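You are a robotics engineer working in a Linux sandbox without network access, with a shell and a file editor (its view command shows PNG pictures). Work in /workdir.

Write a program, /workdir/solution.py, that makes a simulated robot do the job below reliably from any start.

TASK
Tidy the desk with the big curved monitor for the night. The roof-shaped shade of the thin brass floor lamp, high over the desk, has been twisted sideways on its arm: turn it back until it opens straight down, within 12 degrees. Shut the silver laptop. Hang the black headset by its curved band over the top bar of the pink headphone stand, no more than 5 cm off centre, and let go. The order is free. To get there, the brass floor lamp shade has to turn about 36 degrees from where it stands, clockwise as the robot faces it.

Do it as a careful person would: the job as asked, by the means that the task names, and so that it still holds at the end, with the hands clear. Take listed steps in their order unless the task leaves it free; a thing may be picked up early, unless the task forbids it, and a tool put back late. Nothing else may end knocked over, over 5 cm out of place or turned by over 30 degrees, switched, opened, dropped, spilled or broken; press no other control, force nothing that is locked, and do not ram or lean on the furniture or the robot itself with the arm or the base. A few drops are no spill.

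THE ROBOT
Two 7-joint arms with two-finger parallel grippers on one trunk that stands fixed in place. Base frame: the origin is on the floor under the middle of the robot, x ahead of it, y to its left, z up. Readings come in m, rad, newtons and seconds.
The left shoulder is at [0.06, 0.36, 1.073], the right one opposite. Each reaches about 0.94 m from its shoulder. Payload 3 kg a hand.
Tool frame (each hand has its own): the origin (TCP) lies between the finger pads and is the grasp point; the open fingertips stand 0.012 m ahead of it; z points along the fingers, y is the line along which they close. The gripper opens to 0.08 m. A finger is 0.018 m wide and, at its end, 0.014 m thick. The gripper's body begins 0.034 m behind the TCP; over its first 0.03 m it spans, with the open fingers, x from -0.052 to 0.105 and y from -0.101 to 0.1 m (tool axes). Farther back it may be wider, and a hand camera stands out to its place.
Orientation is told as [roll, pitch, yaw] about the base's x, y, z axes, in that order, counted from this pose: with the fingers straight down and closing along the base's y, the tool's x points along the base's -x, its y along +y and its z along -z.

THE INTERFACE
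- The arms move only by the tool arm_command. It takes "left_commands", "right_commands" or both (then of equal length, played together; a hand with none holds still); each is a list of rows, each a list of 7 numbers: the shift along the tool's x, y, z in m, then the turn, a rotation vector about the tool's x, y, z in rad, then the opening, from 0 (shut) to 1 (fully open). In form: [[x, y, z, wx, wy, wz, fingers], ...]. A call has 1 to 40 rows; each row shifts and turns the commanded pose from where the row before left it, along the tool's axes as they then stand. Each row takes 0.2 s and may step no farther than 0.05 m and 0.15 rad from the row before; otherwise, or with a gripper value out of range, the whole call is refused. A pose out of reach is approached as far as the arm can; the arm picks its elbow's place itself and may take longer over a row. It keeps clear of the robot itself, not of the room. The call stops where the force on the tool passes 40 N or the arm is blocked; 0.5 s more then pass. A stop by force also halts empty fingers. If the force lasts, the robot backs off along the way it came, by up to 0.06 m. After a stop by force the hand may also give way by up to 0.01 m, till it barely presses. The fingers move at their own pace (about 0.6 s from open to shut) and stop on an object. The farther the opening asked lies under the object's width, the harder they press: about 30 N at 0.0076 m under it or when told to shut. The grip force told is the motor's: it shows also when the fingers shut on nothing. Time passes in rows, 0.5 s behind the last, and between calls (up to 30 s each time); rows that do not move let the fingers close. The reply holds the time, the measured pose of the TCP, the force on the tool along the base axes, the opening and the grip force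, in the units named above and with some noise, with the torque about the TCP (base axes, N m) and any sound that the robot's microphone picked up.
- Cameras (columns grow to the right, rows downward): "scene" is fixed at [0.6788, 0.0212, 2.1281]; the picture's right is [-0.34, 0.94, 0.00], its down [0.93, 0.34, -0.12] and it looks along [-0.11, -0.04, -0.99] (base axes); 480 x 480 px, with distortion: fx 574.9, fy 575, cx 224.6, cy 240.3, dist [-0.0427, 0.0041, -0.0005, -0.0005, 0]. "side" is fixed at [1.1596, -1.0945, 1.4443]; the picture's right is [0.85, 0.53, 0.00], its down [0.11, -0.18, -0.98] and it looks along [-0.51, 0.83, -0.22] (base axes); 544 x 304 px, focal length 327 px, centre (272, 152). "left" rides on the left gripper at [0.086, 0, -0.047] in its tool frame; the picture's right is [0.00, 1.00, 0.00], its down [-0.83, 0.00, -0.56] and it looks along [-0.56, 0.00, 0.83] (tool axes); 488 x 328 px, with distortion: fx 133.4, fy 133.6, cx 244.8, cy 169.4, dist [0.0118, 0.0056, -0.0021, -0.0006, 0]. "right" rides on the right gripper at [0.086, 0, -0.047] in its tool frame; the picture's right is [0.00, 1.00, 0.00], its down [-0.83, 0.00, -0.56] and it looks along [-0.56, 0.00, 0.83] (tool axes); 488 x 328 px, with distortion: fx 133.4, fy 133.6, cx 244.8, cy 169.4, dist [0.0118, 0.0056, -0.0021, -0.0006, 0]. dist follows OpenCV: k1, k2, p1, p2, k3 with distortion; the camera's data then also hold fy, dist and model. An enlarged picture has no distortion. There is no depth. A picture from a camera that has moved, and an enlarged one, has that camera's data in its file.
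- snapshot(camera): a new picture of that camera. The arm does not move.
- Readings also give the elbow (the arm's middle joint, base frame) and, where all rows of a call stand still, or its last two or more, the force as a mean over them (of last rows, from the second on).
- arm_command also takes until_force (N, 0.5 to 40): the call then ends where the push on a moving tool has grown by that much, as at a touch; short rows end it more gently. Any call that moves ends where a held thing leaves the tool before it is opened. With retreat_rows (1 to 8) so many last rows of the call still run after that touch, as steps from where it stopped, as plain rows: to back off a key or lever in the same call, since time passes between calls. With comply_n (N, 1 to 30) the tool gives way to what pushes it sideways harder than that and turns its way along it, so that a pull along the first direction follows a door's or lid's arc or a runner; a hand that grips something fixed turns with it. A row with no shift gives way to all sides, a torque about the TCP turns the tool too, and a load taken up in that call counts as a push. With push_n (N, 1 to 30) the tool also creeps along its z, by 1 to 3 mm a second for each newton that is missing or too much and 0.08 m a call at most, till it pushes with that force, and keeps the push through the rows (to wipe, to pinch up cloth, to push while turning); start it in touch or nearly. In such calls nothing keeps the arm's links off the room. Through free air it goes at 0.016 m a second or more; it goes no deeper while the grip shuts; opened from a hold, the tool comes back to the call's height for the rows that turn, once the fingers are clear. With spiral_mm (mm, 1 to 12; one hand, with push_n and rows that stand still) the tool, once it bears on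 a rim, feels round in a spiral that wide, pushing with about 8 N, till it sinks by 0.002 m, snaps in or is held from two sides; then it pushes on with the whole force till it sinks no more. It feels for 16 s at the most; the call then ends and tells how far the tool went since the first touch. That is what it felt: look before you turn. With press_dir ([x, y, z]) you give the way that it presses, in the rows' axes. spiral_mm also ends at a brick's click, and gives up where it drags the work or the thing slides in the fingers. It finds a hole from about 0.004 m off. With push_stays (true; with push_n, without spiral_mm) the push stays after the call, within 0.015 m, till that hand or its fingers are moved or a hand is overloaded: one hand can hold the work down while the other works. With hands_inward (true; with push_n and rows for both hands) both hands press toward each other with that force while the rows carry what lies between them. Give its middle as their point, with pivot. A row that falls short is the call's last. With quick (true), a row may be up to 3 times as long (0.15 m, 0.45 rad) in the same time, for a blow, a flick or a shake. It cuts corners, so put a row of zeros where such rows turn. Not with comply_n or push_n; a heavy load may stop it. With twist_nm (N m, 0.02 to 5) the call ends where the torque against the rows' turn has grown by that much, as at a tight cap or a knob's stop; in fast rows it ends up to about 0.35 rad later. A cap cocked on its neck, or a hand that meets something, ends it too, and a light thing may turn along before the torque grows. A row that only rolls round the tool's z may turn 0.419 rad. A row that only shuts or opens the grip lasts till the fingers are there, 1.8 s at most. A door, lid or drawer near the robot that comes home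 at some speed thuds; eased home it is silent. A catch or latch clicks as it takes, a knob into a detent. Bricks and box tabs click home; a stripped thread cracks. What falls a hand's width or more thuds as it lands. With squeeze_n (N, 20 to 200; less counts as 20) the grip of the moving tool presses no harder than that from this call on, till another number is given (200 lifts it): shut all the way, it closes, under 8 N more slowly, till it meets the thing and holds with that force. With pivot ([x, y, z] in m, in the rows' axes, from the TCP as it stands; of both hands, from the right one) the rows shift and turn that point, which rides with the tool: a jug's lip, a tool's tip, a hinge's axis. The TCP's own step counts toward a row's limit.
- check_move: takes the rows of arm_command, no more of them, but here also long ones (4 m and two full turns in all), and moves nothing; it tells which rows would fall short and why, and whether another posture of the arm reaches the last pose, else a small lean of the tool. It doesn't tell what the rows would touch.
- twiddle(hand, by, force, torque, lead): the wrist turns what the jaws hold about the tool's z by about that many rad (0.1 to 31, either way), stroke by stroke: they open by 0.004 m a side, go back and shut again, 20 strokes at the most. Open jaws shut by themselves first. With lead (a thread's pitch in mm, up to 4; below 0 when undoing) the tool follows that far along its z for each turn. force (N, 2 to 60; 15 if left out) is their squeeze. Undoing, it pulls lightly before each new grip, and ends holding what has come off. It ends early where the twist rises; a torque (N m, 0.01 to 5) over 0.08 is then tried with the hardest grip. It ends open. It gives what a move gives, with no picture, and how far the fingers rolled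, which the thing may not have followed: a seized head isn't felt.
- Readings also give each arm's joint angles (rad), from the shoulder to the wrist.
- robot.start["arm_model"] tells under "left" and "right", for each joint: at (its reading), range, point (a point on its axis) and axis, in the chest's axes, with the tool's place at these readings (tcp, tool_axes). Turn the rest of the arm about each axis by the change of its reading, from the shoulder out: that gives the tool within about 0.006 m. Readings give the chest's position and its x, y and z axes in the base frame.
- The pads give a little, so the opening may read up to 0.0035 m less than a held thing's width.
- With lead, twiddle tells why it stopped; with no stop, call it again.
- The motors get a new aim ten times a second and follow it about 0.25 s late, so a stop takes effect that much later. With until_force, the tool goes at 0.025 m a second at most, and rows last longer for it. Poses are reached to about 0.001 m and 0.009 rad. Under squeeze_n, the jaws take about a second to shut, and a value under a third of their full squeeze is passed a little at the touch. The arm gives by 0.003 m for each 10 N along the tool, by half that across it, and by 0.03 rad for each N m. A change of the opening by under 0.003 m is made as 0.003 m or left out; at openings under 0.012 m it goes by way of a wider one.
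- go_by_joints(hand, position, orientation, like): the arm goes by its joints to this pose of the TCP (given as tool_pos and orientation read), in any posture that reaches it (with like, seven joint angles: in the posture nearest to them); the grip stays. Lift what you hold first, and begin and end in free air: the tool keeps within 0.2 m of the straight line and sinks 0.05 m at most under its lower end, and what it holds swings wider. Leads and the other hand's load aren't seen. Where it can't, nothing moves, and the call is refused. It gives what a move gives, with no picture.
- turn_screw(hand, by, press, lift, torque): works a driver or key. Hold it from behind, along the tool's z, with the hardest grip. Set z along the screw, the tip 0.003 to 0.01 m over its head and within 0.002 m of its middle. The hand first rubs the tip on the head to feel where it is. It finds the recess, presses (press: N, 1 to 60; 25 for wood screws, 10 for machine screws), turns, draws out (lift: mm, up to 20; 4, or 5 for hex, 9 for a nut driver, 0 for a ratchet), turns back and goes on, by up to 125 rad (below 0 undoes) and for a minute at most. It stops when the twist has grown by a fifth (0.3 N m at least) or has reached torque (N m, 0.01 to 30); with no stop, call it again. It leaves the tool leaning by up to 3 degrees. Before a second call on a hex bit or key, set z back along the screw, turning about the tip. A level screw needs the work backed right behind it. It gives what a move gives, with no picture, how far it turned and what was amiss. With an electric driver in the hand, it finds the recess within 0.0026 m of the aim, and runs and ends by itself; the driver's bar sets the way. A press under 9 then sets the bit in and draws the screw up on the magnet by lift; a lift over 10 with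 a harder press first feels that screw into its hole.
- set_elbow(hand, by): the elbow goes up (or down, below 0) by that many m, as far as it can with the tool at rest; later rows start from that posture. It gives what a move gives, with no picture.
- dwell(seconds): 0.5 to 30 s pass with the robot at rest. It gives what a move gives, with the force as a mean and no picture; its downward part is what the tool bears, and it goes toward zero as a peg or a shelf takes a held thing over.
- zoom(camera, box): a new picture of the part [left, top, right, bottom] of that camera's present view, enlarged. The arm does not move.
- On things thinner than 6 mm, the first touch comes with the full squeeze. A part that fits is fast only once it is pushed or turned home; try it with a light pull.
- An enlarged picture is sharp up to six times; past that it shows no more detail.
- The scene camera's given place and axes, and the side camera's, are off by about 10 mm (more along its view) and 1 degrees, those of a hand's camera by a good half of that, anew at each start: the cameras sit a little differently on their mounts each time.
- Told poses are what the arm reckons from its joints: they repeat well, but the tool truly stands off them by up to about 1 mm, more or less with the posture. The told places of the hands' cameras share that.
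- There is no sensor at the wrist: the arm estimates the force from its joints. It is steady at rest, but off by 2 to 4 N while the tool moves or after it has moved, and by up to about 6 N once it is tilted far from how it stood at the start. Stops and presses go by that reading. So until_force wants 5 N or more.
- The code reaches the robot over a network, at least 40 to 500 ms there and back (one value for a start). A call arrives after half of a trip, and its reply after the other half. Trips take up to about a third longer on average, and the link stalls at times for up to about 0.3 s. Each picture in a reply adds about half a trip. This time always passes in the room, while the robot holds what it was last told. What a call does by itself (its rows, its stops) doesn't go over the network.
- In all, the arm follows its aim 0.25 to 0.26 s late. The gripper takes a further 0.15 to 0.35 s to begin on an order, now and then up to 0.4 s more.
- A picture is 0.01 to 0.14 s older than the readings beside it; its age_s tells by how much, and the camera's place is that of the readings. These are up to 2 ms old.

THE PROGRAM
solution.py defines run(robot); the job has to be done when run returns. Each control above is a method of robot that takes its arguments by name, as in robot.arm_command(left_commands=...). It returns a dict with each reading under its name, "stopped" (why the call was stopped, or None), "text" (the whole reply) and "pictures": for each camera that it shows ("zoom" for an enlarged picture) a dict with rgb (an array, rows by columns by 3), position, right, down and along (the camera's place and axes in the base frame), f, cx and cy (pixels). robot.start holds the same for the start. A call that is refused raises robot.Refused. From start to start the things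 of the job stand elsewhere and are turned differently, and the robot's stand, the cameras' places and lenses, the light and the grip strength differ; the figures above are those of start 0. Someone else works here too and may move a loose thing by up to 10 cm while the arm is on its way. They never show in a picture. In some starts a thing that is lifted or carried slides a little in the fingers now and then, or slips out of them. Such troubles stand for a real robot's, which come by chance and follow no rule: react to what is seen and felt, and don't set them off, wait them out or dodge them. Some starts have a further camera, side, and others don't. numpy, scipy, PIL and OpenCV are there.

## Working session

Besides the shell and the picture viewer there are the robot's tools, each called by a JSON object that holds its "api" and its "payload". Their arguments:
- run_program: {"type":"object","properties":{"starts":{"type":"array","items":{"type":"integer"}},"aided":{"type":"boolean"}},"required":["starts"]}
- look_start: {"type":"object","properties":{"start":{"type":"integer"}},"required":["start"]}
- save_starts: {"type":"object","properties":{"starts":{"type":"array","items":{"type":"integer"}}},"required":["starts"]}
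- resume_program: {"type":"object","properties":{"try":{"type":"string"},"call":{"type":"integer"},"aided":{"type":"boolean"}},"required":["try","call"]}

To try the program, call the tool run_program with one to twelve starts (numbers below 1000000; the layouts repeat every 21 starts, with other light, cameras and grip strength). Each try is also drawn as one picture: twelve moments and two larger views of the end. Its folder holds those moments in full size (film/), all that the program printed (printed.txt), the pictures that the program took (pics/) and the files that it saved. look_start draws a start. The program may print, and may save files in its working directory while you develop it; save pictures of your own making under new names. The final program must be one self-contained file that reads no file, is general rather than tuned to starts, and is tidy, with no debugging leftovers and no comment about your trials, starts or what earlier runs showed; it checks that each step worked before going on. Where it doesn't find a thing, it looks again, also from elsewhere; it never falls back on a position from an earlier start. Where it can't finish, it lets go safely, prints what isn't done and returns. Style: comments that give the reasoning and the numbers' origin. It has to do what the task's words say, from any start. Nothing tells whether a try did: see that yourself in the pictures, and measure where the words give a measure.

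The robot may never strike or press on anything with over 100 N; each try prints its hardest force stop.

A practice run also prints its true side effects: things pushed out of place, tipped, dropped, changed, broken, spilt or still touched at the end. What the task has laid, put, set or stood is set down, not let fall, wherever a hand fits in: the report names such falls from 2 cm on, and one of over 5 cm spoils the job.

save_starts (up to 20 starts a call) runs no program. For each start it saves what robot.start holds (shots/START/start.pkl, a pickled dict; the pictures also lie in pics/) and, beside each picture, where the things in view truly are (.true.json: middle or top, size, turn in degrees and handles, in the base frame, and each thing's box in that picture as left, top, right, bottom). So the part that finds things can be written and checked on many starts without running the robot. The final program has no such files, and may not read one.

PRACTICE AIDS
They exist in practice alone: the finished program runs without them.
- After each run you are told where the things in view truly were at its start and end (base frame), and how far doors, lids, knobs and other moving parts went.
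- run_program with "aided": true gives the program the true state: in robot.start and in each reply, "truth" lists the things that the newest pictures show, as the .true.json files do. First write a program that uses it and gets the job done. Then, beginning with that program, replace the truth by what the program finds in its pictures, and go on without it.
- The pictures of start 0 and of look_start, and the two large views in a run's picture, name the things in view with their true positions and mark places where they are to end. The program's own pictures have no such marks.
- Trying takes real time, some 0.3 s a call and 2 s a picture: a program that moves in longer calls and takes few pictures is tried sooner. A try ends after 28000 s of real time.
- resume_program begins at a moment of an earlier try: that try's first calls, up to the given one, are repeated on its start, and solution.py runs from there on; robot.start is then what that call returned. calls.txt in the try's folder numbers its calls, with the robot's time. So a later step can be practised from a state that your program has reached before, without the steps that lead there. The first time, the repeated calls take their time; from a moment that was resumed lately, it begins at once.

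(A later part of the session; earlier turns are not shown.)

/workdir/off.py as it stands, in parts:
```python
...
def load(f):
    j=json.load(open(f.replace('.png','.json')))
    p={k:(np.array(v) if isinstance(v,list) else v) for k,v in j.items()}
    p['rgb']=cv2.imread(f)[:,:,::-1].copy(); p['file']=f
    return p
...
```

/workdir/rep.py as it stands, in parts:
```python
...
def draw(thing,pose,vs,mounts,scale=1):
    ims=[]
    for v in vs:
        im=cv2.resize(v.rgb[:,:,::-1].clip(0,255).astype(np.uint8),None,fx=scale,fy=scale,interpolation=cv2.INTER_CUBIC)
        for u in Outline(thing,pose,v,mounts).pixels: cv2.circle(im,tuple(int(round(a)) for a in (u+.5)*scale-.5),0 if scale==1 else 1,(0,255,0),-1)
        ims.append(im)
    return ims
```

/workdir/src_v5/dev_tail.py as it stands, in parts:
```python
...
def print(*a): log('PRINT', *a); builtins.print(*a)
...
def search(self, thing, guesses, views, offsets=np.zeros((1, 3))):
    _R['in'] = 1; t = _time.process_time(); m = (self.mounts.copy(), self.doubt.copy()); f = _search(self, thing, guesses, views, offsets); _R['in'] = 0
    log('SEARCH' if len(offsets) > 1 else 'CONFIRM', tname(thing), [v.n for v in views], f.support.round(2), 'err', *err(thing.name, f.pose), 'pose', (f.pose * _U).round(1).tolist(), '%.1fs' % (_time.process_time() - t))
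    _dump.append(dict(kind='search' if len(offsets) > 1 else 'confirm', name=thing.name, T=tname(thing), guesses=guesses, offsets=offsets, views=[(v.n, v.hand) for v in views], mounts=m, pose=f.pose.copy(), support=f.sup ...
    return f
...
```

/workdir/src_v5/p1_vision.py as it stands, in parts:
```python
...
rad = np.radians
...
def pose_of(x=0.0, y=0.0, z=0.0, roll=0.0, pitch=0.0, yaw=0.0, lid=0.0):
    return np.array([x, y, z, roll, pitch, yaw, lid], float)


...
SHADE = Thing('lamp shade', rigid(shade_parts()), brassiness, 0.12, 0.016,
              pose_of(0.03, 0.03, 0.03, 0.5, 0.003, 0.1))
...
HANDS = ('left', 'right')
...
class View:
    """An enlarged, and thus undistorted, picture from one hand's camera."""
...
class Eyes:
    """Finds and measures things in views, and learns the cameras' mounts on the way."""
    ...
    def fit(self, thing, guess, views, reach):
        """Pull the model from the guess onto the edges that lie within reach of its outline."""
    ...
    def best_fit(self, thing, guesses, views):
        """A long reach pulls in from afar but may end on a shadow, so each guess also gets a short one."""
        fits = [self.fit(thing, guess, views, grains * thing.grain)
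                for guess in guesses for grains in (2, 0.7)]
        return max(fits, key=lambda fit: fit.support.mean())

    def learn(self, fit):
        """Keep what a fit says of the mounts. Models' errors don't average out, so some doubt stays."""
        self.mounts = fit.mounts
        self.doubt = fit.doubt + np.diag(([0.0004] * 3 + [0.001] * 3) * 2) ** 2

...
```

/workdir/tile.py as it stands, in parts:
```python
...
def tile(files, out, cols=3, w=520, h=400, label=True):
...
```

```bash
cd /workdir && cat src/p3_job.py
```

```text
# ------------------------------------------------------------------ the lamp

class LampJob:
    """Turns the shade level with the left hand."""

    KINDS = [(SHADE, [pose_of(roll=rad(roll)) for roll in (-36, 0, 36)])]
    SIGHTS = [(-35, 70, 0.36), (12, 70, 0.36), (-8, 95, 0.34)]
    LEVEL = rad(5)  # well inside the 12 degrees asked for; the fit is good to 1

    def __init__(self, rig):
        self.rig, self.arm = rig, rig.left

    def spot(self):
        """A rough look is enough to keep the wrists off the shade while they work under it."""
        best = 0
        for rough in self.rig.sightings(self.KINDS, LAMP_SPACE):
            if rough.support.mean() > best:
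                best, self.rig.overhead = rough.support.mean(), corners(SHADE, rough.pose)
            if best > FOUND:
                return

    def do(self):
        shade = self.rig.locate(self.KINDS, LAMP_SPACE, self.arm, self.SIGHTS)
        if abs(shade[ROLL]) > self.LEVEL:
            shade = self.rig.measure(SHADE, self.twist(shade), self.arm, self.SIGHTS[::-1])
        if abs(shade[ROLL]) > self.LEVEL:
            raise Trouble(f'the shade is {np.degrees(shade[ROLL]):.0f} degrees off')

    def twist(self, shade):
        """Pinch the front end of the left plate, far from bulb and switch, and roll it about the axis.

        Tells the pose that the shade should now have.
        """
        arm = self.arm
        slope = (RIDGE - EAVES) / np.linalg.norm(RIDGE - EAVES)
        pinch = EAVES + 0.022 * slope   # low enough for the inner finger to clear the other plate

        def hold(roll, depth):
            pose = pose_of(*shade[:3], roll, shade[PITCH], shade[YAW])
            return (frame_of(pose) @ shift(depth, *pinch) @ spin(roll=np.arctan2(-slope[0], slope[1]))
                    @ tool_frame(0, 0, 0, pitch=rad(-90)))

        arm.opening = 0.04
        arm.go(hold(shade[ROLL], -0.09))
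        # The lamp swings aside at a light touch, so the plate has to be well between the fingers.
        shade = self.rig.confirm(SHADE, [shade], [arm])
        try:
            arm.go(hold(shade[ROLL], -0.05), hold(shade[ROLL], 0.012), step=0.015, until_force=12)
            arm.grip(0, squeeze_n=200)
            if not 0.0005 < arm.gap < 0.005:    # the sheet reads 0.002
                raise Trouble('the fingers missed the shade')
            # Whether it followed is for the pictures to say.
            arm.move(*[hold(roll, 0.012) for roll in np.linspace(shade[ROLL], 0, 13)[1:]])
        finally:
            arm.let_go()
            arm.opening = FULL_GAP
        return shade - pose_of(roll=shade[ROLL])


# --------------------------------------------------------------- the headset

def rolled(headset, roll):
    """The headset's pose once it has rolled on its cups to that lean."""
    travel = turn(yaw=headset[YAW]) @ [0, CUP_RADIUS * (headset[ROLL] - roll), 0]
    return pose_of(*headset[:3] + travel, roll, headset[PITCH], headset[YAW])


def other_way_round(headset):
    """The headset looks the same half a turn on, so this pose describes it as well."""
    return pose_from(frame_of(headset) @ spin(yaw=np.pi))


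def pinch_frame(headset, along, square=False):
    """Fingers that close across the band at that distance from its top: upright, or square to it."""
    here, onward = ((frame_of(headset) @ [*band_point(x), 1])[:3] for x in (along, along + 0.001))
    x, y, z = onward - here
    pitch = -np.arctan2(z, np.hypot(x, y)) if square else 0.0
    # The pads reach 0.01 m either way; 2 mm deep leaves more room for a slide.
    return tool_frame(*here, pitch, np.arctan2(y, x)) @ shift(z=0.002)


def raised_pinch(headset):
    """Where the fingers take a fallen band to lift it: over the ground that it now covers."""
    pinch = pinch_frame(headset, 0)
    return frame([*0.4 * pinch[:2, 3] + 0.6 * headset[:2], DESK + 0.185], pinch[:3, :3])


class HeadsetJob:
    """Hangs the headset with the left hand; the right one watches from the side and helps."""

    STANDING = DESK + CUP_RADIUS
    LYING = rad(104)    # its roll with the band's top on the desk
    FALLEN = rad(35)    # from this roll on, the band has to be raised before it can be carried
    FLAT = rad(55)      # from this roll on, the gripper's body clears the band when it takes a cup
    ALOFT = DESK + 0.24     # here the fingertips pass over stand and headset, the wrist under the lamp
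    STAND_KINDS = [(STAND, [pose_of(z=DESK + 0.001, yaw=rad(yaw)) for yaw in range(-180, 180, 45)])]
    STAND_SIGHTS = [(35, 35, 0.36), (0, 24, 0.36), (-70, 35, 0.34)]
    SIGHTS = [(0, 14, 0.38), (-70, 22, 0.38)]
    # The bar slopes, so the band only stays on it lengthwise, borne by both its ends. That
    # puts the headset's origin here in the stand's frame, the cups 0.014 m over the desk.
    HUNG = np.array([0.0095, 0.0, 0.056])
    PINCH = 0.028   # so far from the band's top, the fingers pass the bar's high end by 9 mm
    CAGE = 0.022    # at this gap the band is free to roll and slide, but cannot fall over
    # It is carried leaning, and slowly, so that it tends to topple onto free desk should it slip.
    LEAN = rad(12)
    # Stations on the way (x, distance beside the stand, z, lean): where the headset, 0.092 m
    # in radius, has room to turn; just short of the bar; and over it, clear of both its ends.
    ROUTE = [(-0.03, 0.14, 0.072, LEAN), (0.006, 0.04, 0.072, LEAN), (0.006, 0.0, 0.072, 0.0)]

    def __init__(self, rig):
        self.rig, self.arm, self.helper = rig, rig.left, rig.right
        self.stand = None
        self.held = None        # the headset's frame in the tool's
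        self.hung = None        # its pose when last seen on the stand
        self.barred = False     # whether the hand has met something on its way down to the band

    # ---- the whole step

    def do(self):
        if self.hung is not None and self.still_hangs():
            return
        headset = self.survey()
        pulls = 0
        while abs(headset[ROLL]) > self.FLAT and self.cramped(headset):
            if pulls == 2:
                raise Trouble('the hand has no room to reach the band')
            self.pull_free(headset)
            headset, pulls = self.survey(), pulls + 1
        if not self.hangs(headset):
            try:
                (self.stand_up if self.cramped(headset) else self.pick)(headset)
                self.carry()
                headset = self.hook_on()
            except Trouble:
                self.give_up_hold()
                raise
            headset = self.rig.measure(LOOSE_HEADSET, headset, self.arm, self.SIGHTS)
            if not self.hangs(headset):
                raise Trouble('the headset did not stay on the bar')
        self.hung = headset

    def survey(self):
        """Find the stand, and the headset in whatever way it stands, lies or hangs; tells its pose."""
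        # From afar the round foot makes most of the outline, so the close views decide the heading.
        self.stand = self.rig.locate(self.STAND_KINDS, DESK_SPACE, self.arm, self.STAND_SIGHTS,
                                     turns=range(-180, 180, 30))
        upright = [pose_of(z=self.STANDING, yaw=rad(yaw)) for yaw in range(0, 180, 12)]
        others = [pose_of(z=self.STANDING, roll=self.LYING * quarters / 4, yaw=rad(yaw))
                  for quarters in (1, 2, 3, 4) for yaw in range(0, 360, 15)]
        others.append(pose_of(z=self.stand[Z] + self.HUNG[2], yaw=self.stand[YAW]))
        headset = self.rig.locate([(HEADSET, upright), (LOOSE_HEADSET, upright + others)],
                                  DESK_SPACE, self.arm, self.SIGHTS)
        # Take the way round that suits the range of the left wrist.
        return other_way_round(headset) if wrap(headset[YAW], rad(-135)) > rad(45) else headset

    def still_hangs(self):
        headset, self.hung = self.hung, None
        try:
            self.stand = self.rig.measure(STAND, self.stand, self.arm, self.STAND_SIGHTS[::2])
            return self.hangs(self.rig.measure(LOOSE_HEADSET, headset, self.arm, self.SIGHTS))
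        except NotSeen:
            return False

    # ---- the headset and the stand

    @property
    def site(self):
        """The stand's frame, set level."""
        return frame_of(pose_of(*self.stand[:3], yaw=self.stand[YAW]))

    def on_site(self, headset, point=(0, 0, 0)):
        """A point of the headset in the stand's frame."""
        return (seen_from(self.site, frame_of(headset)) @ [*point, 1])[:3]

    def side_of(self, headset):
        """Which side of the bar the headset is on; from over it, the side with the free desk."""
        return 1 if self.on_site(headset)[1] > 0.02 else -1

    def hangs(self, headset):
        """The band's top is over the bar (0.029 m wide), and the cups are off the desk."""
        x, y, _ = self.on_site(headset, band_point(0))
        return abs(x) < 0.03 and abs(y) < 0.014 and self.on_site(headset)[2] > self.HUNG[2] - 0.007

    def spot_on(self, headset):
        """How far from its top to pinch the band."""
        if abs(headset[ROLL]) > self.FALLEN:
            return 0.0
        x, y, _ = self.on_site(headset, band_point(0))
        beside_bar = abs(y) < 0.055     # then the open fingers only get down beyond its high end
        return np.clip(self.HUNG[0] + self.PINCH - x, self.PINCH, 0.05) if beside_bar else self.PINCH

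    # ---- after a fall

    def cramped(self, headset):
        """Whether the gripper's body has no room to come down to a leaning band, or to raise it."""
        if abs(headset[ROLL]) < rad(15):
            return False    # the body stays above the bar
        # Only the desk's front strip is free: from 0.11 m behind the stand on, things stand 0.14 m high.
        clutter = self.stand[:3] + grid([0.11, 0.2, 0.3], steps(-0.5, 0.5, 0.05), [0.14])
        obstacles = np.vstack([corners(STAND, self.stand), clutter])
        pinch = pinch_frame(headset, self.spot_on(headset))
        places = np.linspace(pinch[:3, 3], raised_pinch(headset)[:3, 3], 5)
        x, y, z = ((obstacles - places[:, None]) @ pinch[:3, :3]).T
        # The body's told extent, with 0.012 m to spare round it and 0.003 m under it.
        return self.barred or np.any((-0.064 < x) & (x < 0.117) & (abs(y) < 0.113) & (z < -0.031))

    def stand_up(self, headset):
        """Cage a leaning band by its near shoulder, clear of the bar; roll it upright and take hold."""
        arm, upright, self.barred = self.arm, rolled(headset, 0), False
        way = [pinch_frame(rolled(headset, roll), -0.06, square=True)
               for roll in np.linspace(headset[ROLL], 0, 7)]
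        way += [pinch_frame(upright, along, square=True) for along in steps(-0.05, 0, 0.01)]
        arm.opening = 0.036
        self.rig.travel(arm, way[0] @ shift(z=-0.14))
        arm.go(way[0], step=0.005, until_force=8)
        arm.grip(self.CAGE)
        arm.go(*way[1:], step=0.008)
        self.take_hold(upright)

    def pull_free(self, headset):
        """Take a lying headset by a cup, and lay it along the free strip of desk beside the stand."""
        self.barred = False
        if headset[ROLL] > 0:
            headset = other_way_round(headset)  # now the band lies toward its own y
        heading = wrap(headset[YAW] + np.pi / 2, rad(-135))
        # The short side of the gripper's body has to face the band; each wrist can do so for half a turn.
        arm, laid = (self.arm, rad(-90)) if heading < rad(45) else (self.helper, rad(90))
        cup = max(((frame_of(headset) @ [side * 0.065, 0, 0, 1])[:3] for side in (-1, 1)),
                  key=lambda cup: np.linalg.norm(cup[:2] - self.stand[:2]))
        grasp = tool_frame(*cup + 0.02 * UP, yaw=heading)   # the body ends 0.012 m over the cup's rim
        # Its middle, 0.05 m from the cups, goes so far out that the body will pass the bar, and turns there.
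        middle = frame_of(pose_of(*headset[:3], yaw=heading)) @ shift(x=0.05)
        goal = self.stand[:3] + [-0.05, 0.235 if headset[Y] > self.stand[Y] + 0.02 else -0.235, 0]
        goal[Z] = min(headset[Z], self.STANDING) + 0.002
        way = [frame_of(pose_of(*goal, yaw=yaw)) @ seen_from(middle, grasp)
               for yaw in np.linspace(heading, laid, 7)]
        self.rig.rest()
        arm.opening = 0.06
        self.rig.travel(arm, at_height(grasp, self.ALOFT))
        try:
            arm.go(grasp, step=0.005, until_force=8)
            arm.grip(0, squeeze_n=20)
            if not 0.028 < arm.gap < 0.04:      # a cup is 0.034 m thick
                raise Trouble('the fingers missed the cup')
            arm.move(*way, step=0.005, until_force=15)
        finally:
            arm.let_go(back=self.ALOFT - arm.tool[Z, 3])

    # ---- what is in the hand

    @property
    def headset(self):
        return pose_from(self.arm.tool @ self.held)

    def tool_for(self, headset_frame):
        return headset_frame @ np.linalg.inv(self.held)

    def holding(self):
        return self.arm.opening == 0 and 0.012 < self.arm.gap < 0.02    # the band reads 0.016

    def close_on(self, headset, **options):
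        self.held = seen_from(self.arm.tool, frame_of(headset))
        self.arm.grip(0, **options)
        if not self.holding():
            raise Trouble('the fingers missed the band')

    def check_hold(self, arms, rolls=(0,)):
        """See how the headset now sits in the fingers; tells how far it has moved in them."""
        if not self.holding():
            raise Trouble('the headset slipped out of the fingers')
        # The band is midway between the pads, wherever it has slid to on its way to the fingertips.
        # There it may have swung about the pinch, or rolled about its own length.
        along = np.linalg.inv(self.held)[X, 3].clip(-0.05, 0.05)
        x, y, z, _ = self.held @ [*band_point(along), 1]
        guesses = [pose_from(self.arm.tool @ shift(x, 0, depth) @ spin(roll, rad(swing))
                             @ shift(-x, -y, -z) @ self.held)
                   for depth in (-0.002, 0.005, 0.012) for roll in rolls for swing in range(-18, 19, 6)]
        before = self.held
        self.held = seen_from(self.arm.tool, frame_of(self.rig.confirm(LOOSE_HEADSET, guesses, arms)))
        return apart(before, self.held)[0]

    def well_held(self):
        distance, angle = apart(np.linalg.inv(self.held), pinch_frame(pose_of(), self.PINCH))
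        return distance < 0.007 and angle < rad(12)

    # ---- picking it up

    def pick(self, headset):
        arm, along = self.arm, self.spot_on(headset)
        arm.opening = 0.036
        # Look on the way down, last with the fingertips 0.01 m over a standing band.
        self.rig.travel(arm, at_height(pinch_frame(headset, along), self.ALOFT))
        headset = self.rig.confirm(HEADSET, [headset], [arm])
        arm.go(at_height(pinch_frame(headset, along), DESK + 0.208), step=0.015)
        headset = self.rig.confirm(HEADSET, [headset], [arm])
        pinch = pinch_frame(headset, along)
        pinch[Z, 3] = max(pinch[Z, 3], DESK + BAND_RADIUS - 0.002)
        # Over a lying band, this ends with the fingertips on the desk, 0.006 m short: hence the slow end.
        if (arm.move(at_height(pinch, arm.tool[Z, 3]), shift(z=0.012) @ pinch, step=0.004, until_force=8)
                or arm.move(pinch, step=0.0015, until_force=8)):
            self.barred = arm.tool[Z, 3] > pinch[Z, 3] + 0.011
            if self.barred:
                raise Trouble('something bars the way to the band')
            arm.move(shift(z=0.001) @ arm.tool)
        if abs(headset[ROLL]) > self.FALLEN:
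            # The band rolls between lightly shut pads as it rises, and the cups come under it.
            self.close_on(headset, squeeze_n=20)
            arm.go(raised_pinch(headset), step=0.01)
            self.check_hold([arm], np.linspace(0, headset[ROLL], 13))
            self.take_hold(self.set_down())
        else:
            self.close_on(headset, squeeze_n=200)
            self.check_hold([arm])

    def set_down(self):
        """Lower both cups onto the desk and loosen the fingers; tells the headset's pose."""
        level = self.headset
        level[Z], level[PITCH] = max(level[Z], self.STANDING), 0
        self.arm.go(self.tool_for(frame_of(level)), step=0.01)
        level[Z] = self.STANDING - 0.007
        self.arm.move(self.tool_for(frame_of(level)), step=0.002, until_force=6)
        self.arm.grip(self.CAGE)
        return self.headset

    def take_hold(self, headset):
        """Grip a caged headset upright and at the right spot. Let go of, it would topple."""
        headset = self.rig.confirm(LOOSE_HEADSET, [headset], [self.arm])
        for _ in range(4):
            along = (np.linalg.inv(frame_of(headset)) @ self.arm.tool)[0, 3].clip(-0.05, 0.05)
            if abs(headset[ROLL]) < rad(4) and abs(along - self.PINCH) < 0.003:
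                break
            # Follow the arc of its lean, and then the arch of its band.
            way = [pinch_frame(rolled(headset, roll), along) for roll in np.linspace(headset[ROLL], 0, 5)]
            headset = rolled(headset, 0)
            way += [pinch_frame(headset, x) for x in np.linspace(along, self.PINCH, 4)[1:]]
            self.arm.go(*way, step=0.008)
            guesses = [rolled(headset, rad(roll)) for roll in (-10, 0, 10)]
            headset = self.rig.confirm(LOOSE_HEADSET, guesses, [self.arm])
        self.arm.go(pinch_frame(headset, self.PINCH), step=0.008)
        self.close_on(headset, squeeze_n=200)
        self.check_hold([self.arm])

    def give_up_hold(self):
        """Set a held headset down clear of the stand, and take the hand away."""
        if self.holding():
            try:
                self.step_aside()
                self.set_down()
            except Trouble as trouble:
                print('While setting the headset down:', trouble)
        self.arm.let_go(back=max(0.0, self.ALOFT - self.arm.tool[Z, 3]))

    # ---- taking it to the stand

    def at_stand(self, x, y, z, roll=0.0):
        """The tool pose that holds the headset at that place in the stand's frame."""
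        return self.tool_for(self.site @ shift(x, y, z) @ spin(roll))

    def step_aside(self):
        """Take the headset sideways out of the stand's way, if need be."""
        _, y, z = self.on_site(self.headset)
        _, room, height, _ = self.ROUTE[0]
        if abs(y) < room - 0.005:
            # Near the stand the cups have to clear its foot, and the band its bar.
            raised = shift(z=max(0.0, height - z) if abs(y) < 0.1 else 0.0) @ self.arm.tool
            aside = self.site[:3, 1] * (self.side_of(self.headset) * room - y)
            self.arm.go(raised, shift(*aside) @ raised, step=0.01)

    def lift(self):
        """Bring the headset off the desk and clear of the stand, sitting well in the fingers."""
        for _ in range(4):
            headset = self.headset
            # It leans away from the stand if close by, else chiefly away from the desk's front edge.
            close = np.linalg.norm(self.on_site(headset)[:2]) < 0.12
            safe = self.site[:3, 1] * self.side_of(headset) * 0.1 + [0.0 if close else 1.0, 0, 0]
            roll = np.copysign(self.LEAN, safe @ turn(yaw=headset[YAW]) @ [0, -1, 0])
            leaning = self.tool_for(frame_of(rolled(headset, roll)))
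            self.arm.go(leaning, shift(z=0.016) @ leaning, step=0.01)
            self.check_hold([self.arm])
            # A poor hold is mended on the spot, unless the bar is in the fingers' way there.
            if self.well_held() or abs(self.on_site(self.headset)[Y]) < 0.065:
                self.step_aside()
            if self.well_held():
                return
            self.take_hold(self.set_down())
        raise Trouble('the band sits badly in the fingers')

    def carry(self):
        """From station to station, going on only when headset and stand are where they should be."""
        arms, station = [self.arm, self.helper], 0
        self.lift()
        for _ in range(15):
            x, beside, z, lean = self.ROUTE[station]
            side = self.side_of(self.headset)
            self.arm.go(*[self.at_stand(x, side * beside, z, roll)
                          for roll in (self.headset[ROLL], -side * lean)], step=0.005)
            if station == 0:
                self.rig.face(self.helper, self.stand[:3] + [0, -0.07, 0.11], 72, 60, 0.48)
            slide = self.check_hold(arms)
            if station < len(self.ROUTE) - 1 and self.check_stand(arms) > 0.005:
                self.step_aside()
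                station = 0
            elif station == 0 and not self.well_held():
                self.take_hold(self.set_down())
                self.lift()
            elif slide < 0.004:
                station += 1
                if station == len(self.ROUTE):
                    return
        raise Trouble('the headset keeps sliding in the fingers')

    def check_stand(self, arms):
        """See where the stand now is; tells how far it has been moved."""
        before = self.stand
        try:
            self.stand = self.rig.confirm(STAND, [before], arms)
        except NotSeen:
            views = [arm.look(corners(STAND, before), margin=0.13) for arm in arms]
            span = steps(-0.12, 0.12, STAND.grain)
            guesses = [before + pose_of(yaw=rad(yaw)) for yaw in range(-180, 180, 30)]
            rough = self.rig.eyes.search(STAND, guesses, views, grid(span, span, [0]))
            self.stand = self.rig.confirm(STAND, [rough.pose], arms)
        return np.linalg.norm(self.stand[:3] - before[:3])

    def hook_on(self):
        """Lower the band until the bar bears it, and let go; tells where the headset is."""
        self.arm.go(self.at_stand(*self.HUNG + 0.008 * UP), step=0.005)
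        self.arm.move(self.at_stand(*self.HUNG - 0.006 * UP), step=0.002, until_force=6)
        headset = self.headset
        self.arm.grip(self.CAGE)    # it settles between the fingers before they leave
        self.arm.grip(0.05)
        self.arm.go(shift(z=0.07) @ self.arm.tool, step=0.02)
        self.helper.go(tool_frame(*LOOKOUTS[0][1]), exact=False)
        return headset


# ---------------------------------------------------------------- the laptop

class LaptopJob:
    """Shuts the laptop with the right hand."""

    KINDS = [(thing, [pose_of(z=DESK + 0.016, yaw=rad(yaw), lid=rad(lid))
                      for yaw in range(-72, 73, 8) for lid in lids])
             for thing, lids in ((LAPTOP, (80, 92, 104, 116, 128)), (COVER, (0, 20, 40)))]
    SIGHTS = [(-30, 42, 0.46), (0, 52, 0.46), (35, 32, 0.46)]
    COVER_SIGHTS = [(40, 30, 0.42), (-20, 35, 0.42)]
    # Pushed from behind, an upright lid would shove the laptop over the desk. From
    # this angle on, the push goes mostly into the desk.
    TIPPED = rad(52)
    SHUT = rad(1.5)     # the fit gives the angle to half a degree

    def __init__(self, rig):
        self.rig, self.arm = rig, rig.right
        self.laptop = None  # kept between tries, as a half shut lid is hard to find from afar

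    def do(self):
        if self.laptop is None or self.laptop[LID] > self.TIPPED + rad(18):
            self.laptop = self.rig.locate(self.KINDS, DESK_SPACE, self.arm, self.SIGHTS)
        if self.laptop[LID] > self.TIPPED + rad(18):
            self.tip_lid()
        laptop, self.laptop = self.laptop, None
        if laptop[LID] > self.SHUT:
            self.press_lid(laptop)
        self.laptop = self.rig.measure(COVER, laptop, self.arm, self.COVER_SIGHTS)
        if self.laptop[LID] > self.SHUT:
            raise Trouble(f'the lid is still {np.degrees(self.laptop[LID]):.0f} degrees open')

    def lid_angle(self, laptop):
        """The angle at which the fingertips stand over the hinge."""
        x, _, z, _ = np.linalg.inv(frame_of(laptop)) @ self.arm.tool @ [0, 0, 0.012, 1]
        return np.arctan2(z, -x)

    def tip_lid(self):
        """Take the lid by the middle of its top edge and swing it forward."""
        arm, laptop = self.arm, self.laptop

        def on_lid(lid, radius, lead):
            # The pads give enough for the hand to lead the lid, which spares the arm's reach.
            return (frame_of(laptop) @ spin(pitch=lid) @ shift(-radius, 0, COVER_HEIGHT / 2)
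                    @ spin(pitch=-lead - np.pi / 2) @ tool_frame(0, 0, 0, yaw=rad(90)))

        arm.opening = 0.04
        above = on_lid(laptop[LID], 0.26, rad(14))      # the lid is 0.222 m long
        arm.go(shift(-0.06, 0, 0.06) @ above, above)
        try:
            laptop = self.laptop = self.rig.confirm(LAPTOP, [laptop], [arm])
            arm.go(on_lid(laptop[LID], 0.212, rad(8)), step=0.015, until_force=12)
            arm.grip(0, squeeze_n=200)
            if not 0.003 < arm.gap < 0.012:     # the lid reads 0.007
                raise Trouble('the fingers missed the lid')
            # Bearing down along the lid keeps the laptop from sliding or rearing up.
            arm.play([[0] * 6] * 3, push_n=20)
            arm.move(*[on_lid(lid, 0.212, rad(8) * (lid / self.TIPPED - 1))
                       for lid in np.linspace(laptop[LID], self.TIPPED, 53)[1:]], push_n=20)
            laptop[LID] = self.lid_angle(laptop)
        finally:
            arm.let_go(back=0.05)
        if laptop[LID] > self.TIPPED + rad(18):
            raise Trouble('the lid did not come along')

    def press_lid(self, laptop):
        """Push the lid home from above with the shut fingertips."""
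        arm, start = self.arm, laptop[LID]

        def on_cover(lid, gap=0.0):
            # The fingers are 0.012 m long and about as thick; they touch 0.02 to 0.03 m from the edge.
            tip = frame_of(laptop) @ spin(pitch=lid) @ [-0.19 - 0.016 * lid, 0, COVER_HEIGHT + gap, 1]
            return tool_frame(*tip[:3] + 0.012 * (turn(yaw=laptop[YAW])[:, 0] * np.sin(lid) + UP),
                              yaw=laptop[YAW] + np.pi / 2)

        arm.opening = 0
        arm.go(shift(z=0.04) @ on_cover(start, 0.03), on_cover(start, 0.015))
        try:
            if start > rad(5):
                arm.go(*[on_cover(lid) for lid in np.linspace(start, rad(4), 17)], exact=False)
            # At 5 mm a second it comes home without a thud; the touch ends the move.
            arm.move(on_cover(0, -0.012), step=0.001, until_force=18)
            laptop[LID] = max(0.0, self.lid_angle(laptop) - COVER_HEIGHT / 0.19)
        finally:
            arm.move(shift(z=0.12) @ arm.tool)
            arm.opening = FULL_GAP


# ------------------------------------------------------------------- the job

TRIES = 8


def attempt(name, step, rig):
    """Do a step and rest the arms. Each try begins by looking, so it takes things as they are."""
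    for _ in range(TRIES):
        try:
            step()
            rig.rest()
            return True
        except Trouble as trouble:
            print(f'{name}: {trouble}')
    return False


def run(robot):
    rig = Rig(robot)
    lamp, headset, laptop = LampJob(rig), HeadsetJob(rig), LaptopJob(rig)
    attempt('Looking for the lamp', lamp.spot, rig)
    # The headset stands where the hand that shuts the laptop needs room, so it goes first.
    # The lamp goes last, when the things on the desk have shown how the cameras sit.
    jobs = {'Hanging the headset': headset, 'Shutting the laptop': laptop, 'Levelling the shade': lamp}
    undone = [name for name, job in jobs.items() if not attempt(name, job.do, rig)]
    if headset.hung is not None and not attempt('Checking the headset', headset.do, rig):
        undone.append('Hanging the headset')
    attempt('Resting the arms', rig.rest, rig)
    print('Not done: ' + '; '.join(undone) if undone else 'Done.')
```

```bash
cd /workdir && cat src/dev_tail.py && cat rep.py && cat lg.sh && ls runs | tail -20 && ls runs/033_start1018 runs/033_start1018/pics | head -80 && cat runs/033_start1018/printed.txt && tail -32 runs/033_start1018/calls.txt | cut -c1-220
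```

```text
# ======================= DEV ONLY: logging against the truth =======================
import pickle, builtins, time as _time, traceback
np.set_printoptions(precision=4, suppress=True, linewidth=220)
_log = open('log.txt', 'w'); _T = {}; _dump = []; _R = {}
def log(*a): builtins.print(*a, file=_log, flush=True)
def print(*a): log('PRINT', *a); builtins.print(*a)
def true_pose(name):
    if name == 'lamp shade' and 'brass floor lamp shade' in _T:
        t = _T['brass floor lamp shade']; return pose_of(*(np.array(t['pivot']) - [0.196, 0, 0]), rad(t['now']))
    if name == 'headphone stand' and name in _T:
        t = _T[name]; return pose_of(*t['centre'][:2], t['foot_top_z'][0] + 0.001, 0, 0, rad(t['yaw'] + 90)) + pose_of(0.0024)
    if name == 'headset' and name in _T:
        t = _T[name]; return pose_of(*t['centre'][:2], t['centre'][2] - 0.051, rad(t['tilt']), 0, rad(t['yaw'] + 90))
    if 'laptop' in name and 'silver laptop lid' in _T:
        t = _T['silver laptop lid']; return pose_of(*t['pivot'], 0, 0, -np.arctan2(t['axis'][0], t['axis'][1]), rad(t['now']))
def err(name, pose):
    t = true_pose(name)
    if t is None: return pose.round(3).tolist()
    e = pose - t
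    if name == 'headset':
        e[:3] = (frame_of(pose) @ [0, 0, 0.051, 1])[:3] - _T[name]['centre']; e[YAW] = wrap(e[YAW], -np.pi / 2, np.pi); e[ROLL] = pose[ROLL]
    return (e * [1000, 1000, 1000, 57.3, 57.3, 57.3, 57.3]).round(1).tolist(), ('tilt', _T[name]['tilt']) if name == 'headset' else ''
class Spy:
    def __init__(s, robot):
        s._r = robot; s.start = robot.start; s.Refused = robot.Refused; s.n = 0; s.note(robot.start)
        if 'left' not in s.start.get('pictures', {}) or 'left_tool_pos' not in s.start:
            s.start = dict(robot.dwell(seconds=0.5)); s.note(s.start)
            s.start['pictures'] = {h: robot.snapshot(camera=h)['pictures'][h] for h in HANDS}
    def note(s, r):
        for t in r.get('truth', []):
            old = _T.get(t['name'])
            if old and np.linalg.norm(np.array(old['centre']) - t['centre']) > 0.0025 and t['name'] in ('headset','headphone stand','silver laptop','desk calendar'): log('    truth', t['name'], old['centre'], '->', t['centre'], t.get('yaw'), t.get('tilt'))
            _T[t['name']] = t
    def __getattr__(s, k):
        f = getattr(s._r, k)
        def call(**kw):
            r = f(**kw); s.n += 1; s.note(r)
            if k in ('arm_command', 'go_by_joints'):
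                h = 'left' if 'left_commands' in kw or kw.get('hand') == 'left' else 'right'
                log('  #%d' % s.n, h[0].upper(), len(kw.get(h + '_commands', [])), {a: b for a, b in kw.items() if 'commands' not in a}, 't', r['time'], r[h + '_tool_pos'], np.degrees(r[h + '_orientation']).round().tolist(), 'F', r[h + '_contact_force'], 'gap', r[h + '_finger_gap'], 'q', np.round(r[h + '_joint angles'], 1).tolist(), 'E', np.round(r[h + '_elbow'], 2).tolist(), (r['stopped'] or '')[:90], [l[:150] for l in r['text'].split('\n') if 'sound' in l.lower() or 'heard' in l.lower() or 'short' in l.lower()] or '')
            return r
        return call
_fit, _search, _go, _vinit, _run = Eyes.best_fit, Eyes.search, Arm.go, View.__init__, run
def tname(thing): return [k for k, v in globals().items() if v is thing and k.isupper()][0]
def vinit(self, picture, hand): _vinit(self, picture, hand); self.hand = hand; self.n = _R['spy'].n
_U = [1000, 1000, 1000, 57.3, 57.3, 57.3, 57.3]
def fit(self, thing, guesses, views):
    m = (self.mounts.copy(), self.doubt.copy()); f = _fit(self, thing, guesses, views); guess = guesses[0]; learn = True; reach = 0
    if not _R.get('in'):
        log('FIT', tname(thing), [v.n for v in views], f.support.round(2), 'err', *err(thing.name, f.pose), 'moved', ((f.pose - guess) * _U).round(1).tolist(), *(['mounts', (f.mounts * 1000).round(1).tolist()] if learn else []))
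        _dump.append(dict(kind='fit', name=thing.name, T=tname(thing), guess=guess.copy(), views=[(v.n, v.hand) for v in views], reach=reach, learn=learn, mounts=m, pose=f.pose.copy(), support=f.support, truth=true_pose(thing.name)))
    return f
def search(self, thing, guesses, views, offsets=np.zeros((1, 3))):
    _R['in'] = 1; t = _time.process_time(); m = (self.mounts.copy(), self.doubt.copy()); f = _search(self, thing, guesses, views, offsets); _R['in'] = 0
    log('SEARCH' if len(offsets) > 1 else 'CONFIRM', tname(thing), [v.n for v in views], f.support.round(2), 'err', *err(thing.name, f.pose), 'pose', (f.pose * _U).round(1).tolist(), '%.1fs' % (_time.process_time() - t))
    _dump.append(dict(kind='search' if len(offsets) > 1 else 'confirm', name=thing.name, T=tname(thing), guesses=guesses, offsets=offsets, views=[(v.n, v.hand) for v in views], mounts=m, pose=f.pose.copy(), support=f.support, truth=true_pose(thing.name)))
    return f
def go(self, *goals, **kw):
    try: _go(self, *goals, **kw)
    finally:
        d, a = apart(self.tool, goals[-1])
        if d > 0.003 or a > 0.02: log('    SHORT %.4f %.3f' % (d, a))
Eyes.best_fit, Eyes.search, Arm.go, View.__init__ = fit, search, go, vinit
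def run(robot):
    _R['spy'] = Spy(robot)
    try: _run(_R['spy'])
    except Exception: log(traceback.format_exc()); raise
    finally: pickle.dump(_dump, open('dump.pkl', 'wb'))
"""offline replay helpers"""
import sys,time,pickle,cv2,glob,re,numpy as np
exec(open('/workdir/src/p1_vision.py').read()+open('/workdir/src/p2_arm.py').read()+open('/workdir/src/p3_job.py').read())
from off import load
from tile import tile
np.set_printoptions(precision=4,suppress=True,linewidth=220)
THINGS={'lamp shade':SHADE,'headphone stand':STAND,'headset':HEADSET,'laptop':LAPTOP}
U=np.array([1000,1000,1000,57.3,57.3,57.3,57.3])
def entries(d):
    D=pickle.load(open(d+'/dump.pkl','rb'))
    files=sorted(glob.glob(d+'/pics/*_zoom.png'))
    ns=sorted({n for e in D for n,h in e['views']})
    for e in D:
        e['files']=[files[e['idx'][k]] if 'idx' in e else files[ns.index(n)] for k,(n,h) in enumerate(e['views'])]
    return D
def views(e): return [View(load(f),h) for f,(n,h) in zip(e['files'],e['views'])]
def draw(thing,pose,vs,mounts,scale=1):
    ims=[]
    for v in vs:
        im=cv2.resize(v.rgb[:,:,::-1].clip(0,255).astype(np.uint8),None,fx=scale,fy=scale,interpolation=cv2.INTER_CUBIC)
        for u in Outline(thing,pose,v,mounts).pixels: cv2.circle(im,tuple(int(round(a)) for a in (u+.5)*scale-.5),0 if scale==1 else 1,(0,255,0),-1)
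        ims.append(im)
    return ims
#!/bin/bash
# compact log view
sed -E 's/ q \[[^]]*\] E \[[^]]*\]//; s/\.0\b//g; s/, / /g; s/stopped in row ([0-9]+) \((left|right) hand\): the force on the tool changed.*/TOUCH r\1/' $1/log.txt | cut -c1-${2:-200}
032_start181
032_start182
032_start183
032_start184
032_start185
032_start186
032_start187
032_start188
033_start1008
033_start1009
033_start1010
033_start1011
033_start1012
033_start1013
033_start1014
033_start1015
033_start1016
033_start1017
033_start1018
033_start1019
runs/033_start1018:
calls.txt
film
film.png
pics
printed.txt
solution.py

runs/033_start1018/pics:
000_left.json
000_left.png
000_right.json
000_right.png
000_scene.json
000_scene.png
000_side.json
000_side.png
006_zoom.json
006_zoom.png
007_zoom.json
007_zoom.png
011_zoom.json
011_zoom.png
012_zoom.json
012_zoom.png
015_zoom.json
015_zoom.png
017_zoom.json
017_zoom.png
020_zoom.json
020_zoom.png
022_zoom.json
022_zoom.png
023_zoom.json
023_zoom.png
027_zoom.json
027_zoom.png
029_zoom.json
029_zoom.png
032_zoom.json
032_zoom.png
034_zoom.json
034_zoom.png
039_zoom.json
039_zoom.png
041_zoom.json
041_zoom.png
049_zoom.json
049_zoom.png
050_zoom.json
050_zoom.png
051_zoom.json
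051_zoom.png
052_zoom.json
052_zoom.png
055_zoom.json
055_zoom.png
056_zoom.json
056_zoom.png
057_zoom.json
057_zoom.png
058_zoom.json
058_zoom.png
061_zoom.json
061_zoom.png
062_zoom.json
062_zoom.png
072_zoom.json
072_zoom.png
074_zoom.json
074_zoom.png
077_zoom.json
077_zoom.png
078_zoom.json
078_zoom.png
081_zoom.json
081_zoom.png
083_zoom.json
083_zoom.png
085_zoom.json
Done.
92 184.7 s arm_command
93 186.7 s arm_command
94 190.9 s arm_command
95 191.2 s zoom
96 193.4 s arm_command
97 193.7 s zoom
98 196.2 s arm_command
99 196.4 s zoom
100 198.9 s arm_command
101 199.1 s zoom
102 204.2 s arm_command
103 205.8 s arm_command
104 208.9 s arm_command
105 210.3 s arm_command
106 212.3 s arm_command
107 214.4 s arm_command
108 214.7 s zoom
109 216.8 s arm_command
110 217.0 s zoom
111 219.4 s arm_command
112 219.7 s zoom
113 222.3 s arm_command
114 224.9 s arm_command
115 225.2 s zoom
116 228.9 s arm_command
117 229.1 s zoom
118 232.1 s arm_command
119 232.3 s zoom
120 235.0 s arm_command
121 235.3 s zoom
122 238.3 s arm_command
123 240.3 s go_by_joints
```

```bash
cd /workdir && cat off.py tile.py && cat > t12.py <<'EOF'
from rep import *
d='runs/033_start1018/pics/'
import json
vs=[View(load(d+f'{n:03d}_zoom.png'),'left') for n in (95,97,99,101,108,110,112)]
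e=Eyes()
best=None
for y in np.arange(-0.1,0.1,0.05):
  for x in (0.5,0.55,0.6):
    for r in (-36,36):
        f=e.fit(SHADE,pose_of(x,y,1.31,rad(r)),vs[:3],0.03)
        if best is None or f.support.mean()>best.support.mean(): best=f
print(best.pose*U,best.support,best.mounts)
e.learn(best)
f=e.search(SHADE,[best.pose],vs[3:4]); print(f.pose*U,f.support)
g=e.best_fit(SHADE,[best.pose*[1,1,1,0,1,1,1]],vs[4:]); print(g.pose*U,g.support)
ims=draw(SHADE,best.pose,vs[:3],best.mounts)+draw(SHADE,f.pose,vs[3:4],f.mounts)+draw(SHADE,g.pose,vs[4:],g.mounts)
cv2.imwrite('view/a.png',tile(ims,4) if True else None)
EOF
python3 t12.py
```

```text
import numpy as np, cv2, json, glob, os
from scipy.spatial.transform import Rotation as Rot
from scipy.optimize import least_squares
def load(f):
    j=json.load(open(f.replace('.png','.json')))
    p={k:(np.array(v) if isinstance(v,list) else v) for k,v in j.items()}
    p['rgb']=cv2.imread(f)[:,:,::-1].copy(); p['file']=f
    return p
def frame(p, d=np.zeros(6)):
    R=np.array([p['right'],p['down'],p['along']]).T
    U,_,Vt=np.linalg.svd(R); R=U@Vt
    return p['position']+R@d[:3], R@Rot.from_rotvec(d[3:]).as_matrix()
def Kmat(p): return np.array([[p['f'],0,p['cx']],[0,p.get('fy',p['f']),p['cy']],[0,0,1.]])
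def norm_pts(p,uv,off=0.0):
    uv=np.array(uv,float).reshape(-1,1,2)+off
    x=cv2.undistortPointsIter(uv,Kmat(p),p.get('dist',np.zeros(5)),None,None,(3,30,1e-9)).reshape(-1,2)
    x=np.c_[x,np.ones(len(x))]
    return x/np.linalg.norm(x,axis=1,keepdims=True)
def proj(p,P,d=np.zeros(6),off=0.0):
    c,R=frame(p,d); q=(np.atleast_2d(P)-c)@R
    return cv2.projectPoints(q.astype(float),np.zeros(3),np.zeros(3),Kmat(p),p.get('dist',np.zeros(5)))[0].reshape(-1,2)-off
def triang(obs,off=0.0):
    A=np.zeros((3,3));b=np.zeros(3)
    for p,uv,d in obs:
        c,R=frame(p,d); r=R@norm_pts(p,[uv],off)[0]; M=np.eye(3)-np.outer(r,r); A+=M;b+=M@c
    X=np.linalg.solve(A,b)
    return X,[float(np.round(np.linalg.norm(proj(p,X,d,off)[0]-uv),1)) for p,uv,d in obs]
def handeye(pics,off=0.0,verbose=True):
    sift=cv2.SIFT_create(contrastThreshold=0.015)
    F=[]
    for p in pics:
        g=cv2.cvtColor(p['rgb'],cv2.COLOR_RGB2GRAY)
        g=cv2.createCLAHE(2.0,(4,4)).apply(g)
        k,dsc=sift.detectAndCompute(g,None)
        uv=np.array([x.pt for x in k])-0.25
        F.append((norm_pts(p,uv,off),dsc))
    M=[]
    bf=cv2.BFMatcher()
    for i in range(len(pics)):
        for j in range(i):
            if np.linalg.norm(pics[i]['position']-pics[j]['position'])<0.03: continue
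            m=[a for a,b in bf.knnMatch(F[i][1],F[j][1],k=2) if a.distance<0.75*b.distance]
            if len(m)<5: continue
            M.append((i,j,F[i][0][[a.queryIdx for a in m]],F[j][0][[a.trainIdx for a in m]]))
    def res(d):
        fr=[frame(p,d) for p in pics]; out=[]
        for i,j,a,b in M:
            ra,rb=a@fr[i][1].T,b@fr[j][1].T; t=fr[j][0]-fr[i][0]; t/=np.linalg.norm(t)
            na,nb=np.cross(t,ra),np.cross(t,rb)
            out.append((na*rb).sum(1)/np.sqrt((na**2).sum(1)+(nb**2).sum(1)+1e-4))
        return np.concatenate(out)
    d=np.zeros(6)
    for s in (0.02,0.005,0.002,0.001):
        keep=np.abs(res(d))<4*s
        r=least_squares(lambda d:res(d)[keep]/s,d,loss='cauchy',x_scale=0.01); d=r.x
    cov=np.linalg.inv(r.jac.T@r.jac)
    if verbose: print('n',keep.sum(),len(keep),'d',np.round(d*1000,2),'sd',np.round(np.sqrt(np.diag(cov))*1000,2),'med',np.median(np.abs(res(d)[keep]))*1000)
    return d
import sys, cv2, numpy as np
def tile(files, out, cols=3, w=520, h=400, label=True):
    ims=[]
    for f in files:
        im = cv2.imread(f) if isinstance(f,str) else f
        s=min(w/im.shape[1], h/im.shape[0])
        im=cv2.resize(im,None,fx=s,fy=s,interpolation=cv2.INTER_CUBIC if s>1 else cv2.INTER_AREA)
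        c=np.zeros((h,w,3),np.uint8); c[:min(h,im.shape[0]),:min(w,im.shape[1])]=im[:h,:w]
        if label and isinstance(f,str): cv2.putText(c,f.replace('runs/','').replace('/pics',''),(3,14),0,0.45,(0,255,255),1)
        ims.append(c)
    while len(ims)%cols: ims.append(np.zeros_like(ims[0]))
    cv2.imwrite(out,np.vstack([np.hstack(ims[i:i+cols]) for i in range(0,len(ims),cols)]))
if __name__=='__main__':
    out=sys.argv[1]; cols=int(sys.argv[2]); w=int(sys.argv[3]); h=int(sys.argv[4])
    tile(sys.argv[5:],out,cols,w,h)Traceback (most recent call last):
  File "/workdir/t12.py", line 4, in <module>
    vs=[View(load(d+f'{n:03d}_zoom.png'),'left') for n in (95,97,99,101,108,110,112)]
             ~~~~^^^^^^^^^^^^^^^^^^^^^^^
  File "/workdir/off.py", line 5, in load
    j=json.load(open(f.replace('.png','.json')))
                ~~~~^^^^^^^^^^^^^^^^^^^^^^^^^^^
FileNotFoundError: [Errno 2] No such file or directory: 'runs/033_start1018/pics/095_zoom.json'
```

```bash
cd /workdir && ls runs/033_start1018/pics/*.png | tail -22 | xargs -n1 basename | tr '\n' ' '; grep -c zoom runs/033_start1018/calls.txt; ls runs/033_start1018/pics/*zoom.png | wc -l; grep zoom runs/033_start1018/calls.txt | tail -16 | tr '\n' ';'
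```

```text
074_zoom.png 077_zoom.png 078_zoom.png 081_zoom.png 083_zoom.png 085_zoom.png 088_zoom.png 104_zoom.png 106_zoom.png 113_zoom.png 114_zoom.png 118_zoom.png 121_zoom.png 123_zoom.png 125_zoom.png 133_zoom.png 136_zoom.png 138_zoom.png 141_zoom.png 144_zoom.png 146_zoom.png 148_zoom.png 48
48
70 129.7 s zoom;83 166.4 s zoom;85 169.2 s zoom;90 182.2 s zoom;91 182.6 s zoom;95 191.2 s zoom;97 193.7 s zoom;99 196.4 s zoom;101 199.1 s zoom;108 214.7 s zoom;110 217.0 s zoom;112 219.7 s zoom;115 225.2 s zoom;117 229.1 s zoom;119 232.3 s zoom;121 235.3 s zoom;
```

```bash
cd /workdir && cat > t12.py <<'EOF'
from rep import *
d='runs/033_start1018/pics/'
vs=[View(load(d+f'{n:03d}_zoom.png'),'left') for n in (118,121,123,125,133,136,138)]
e=Eyes()
best=None
for y in np.arange(-0.1,0.1,0.05):
  for x in (0.5,0.55,0.6):
    for r in (-36,36):
        f=e.fit(SHADE,pose_of(x,y,1.31,rad(r)),vs[:3],0.03)
        if best is None or f.support.mean()>best.support.mean(): best=f
print(best.pose*U,best.support,best.mounts)
e.learn(best)
f=e.search(SHADE,[best.pose],vs[3:4]); print(f.pose*U,f.support)
g=e.best_fit(SHADE,[best.pose*[1,1,1,0,1,1,1]],vs[4:]); print(g.pose*U,g.support)
ims=draw(SHADE,best.pose,vs[:3],best.mounts)+draw(SHADE,f.pose,vs[3:4],f.mounts)+draw(SHADE,g.pose,vs[4:],g.mounts)
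tile(ims,'view/a.png',4,420,330)
EOF
python3 t12.py
```

```text
[ 507.0424  -40.4229 1310.9947  -40.3321   -0.0472   -0.6641    0.    ] [0.7259 0.8347 0.95  ] [-0.0034  0.0074  0.0005 -0.0049 -0.0013 -0.0138  0.      0.      0.      0.      0.      0.    ]
[ 507.951   -40.6109 1311.1535  -40.3733   -0.0541   -0.6693    0.    ] [0.9586]
[ 506.9402  -42.479  1314.261    -0.6262   -0.1136   -0.0898    0.    ] [0.9438 0.8245 0.864 ]
```

View /workdir/view/a.png

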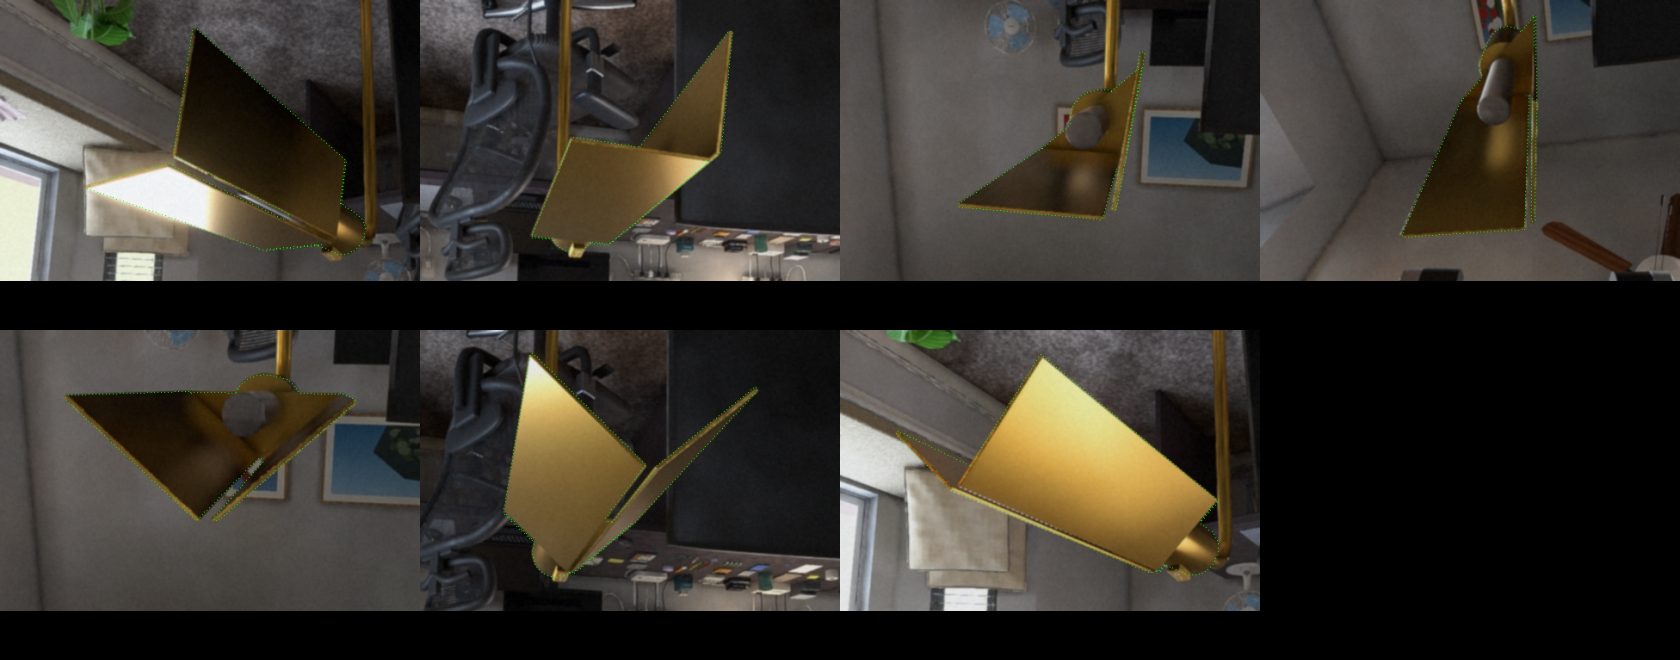

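```bash
cd /workdir && cat > t12.py <<'EOF'
from rep import *
d='runs/033_start1018/pics/'
for pair in ((6,7),(113,114)):
    vs=[View(load(d+f'{n:03d}_zoom.png'),h) for n,h in zip(pair,HANDS)]
    e=Eyes()
    f=e.best_fit(SHADE,[pose_of(0.507,-0.04,1.311,rad(r)) for r in (-30,-36,-42)],vs)
    print(pair,f.pose*U,f.support)
EOF
python3 t12.py; sed -n 60,92p runs/033_start1018/calls.txt | tr '\n' ';'; ls runs/033_start1018/film
```

```text
(6, 7) [ 513.1517  -33.1009 1302.5644  -35.6571    0.0029    0.0003    0.    ] [0.75  0.584]
(113, 114) [ 513.2753  -35.2675 1301.8008  -40.572    -0.0772   -0.4211    0.    ] [0.7889 0.748 ]
60 114.0 s arm_command;61 114.2 s zoom;62 114.6 s zoom;63 121.8 s arm_command;64 122.0 s zoom;65 124.0 s arm_command;66 124.2 s zoom;67 126.3 s arm_command;68 126.5 s zoom;69 129.4 s arm_command;70 129.7 s zoom;71 132.6 s arm_command;72 133.9 s arm_command;73 135.3 s arm_command;74 144.1 s arm_command;75 147.2 s arm_command;76 149.4 s arm_command;77 150.8 s arm_command;78 153.1 s arm_command;79 157.3 s arm_command;80 162.5 s arm_command;81 163.9 s arm_command;82 166.2 s arm_command;83 166.4 s zoom;84 168.9 s arm_command;85 169.2 s zoom;86 172.2 s arm_command;87 178.1 s go_by_joints;88 180.0 s arm_command;89 182.0 s arm_command;90 182.2 s zoom;91 182.6 s zoom;92 184.7 s arm_command;00_0s.png
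01_20s.png
02_30s.png
03_48s.png
04_70s.png
05_93s.png
06_105s.png
07_129s.png
08_153s.png
09_182s.png
10_204s.png
11_240s.png
```

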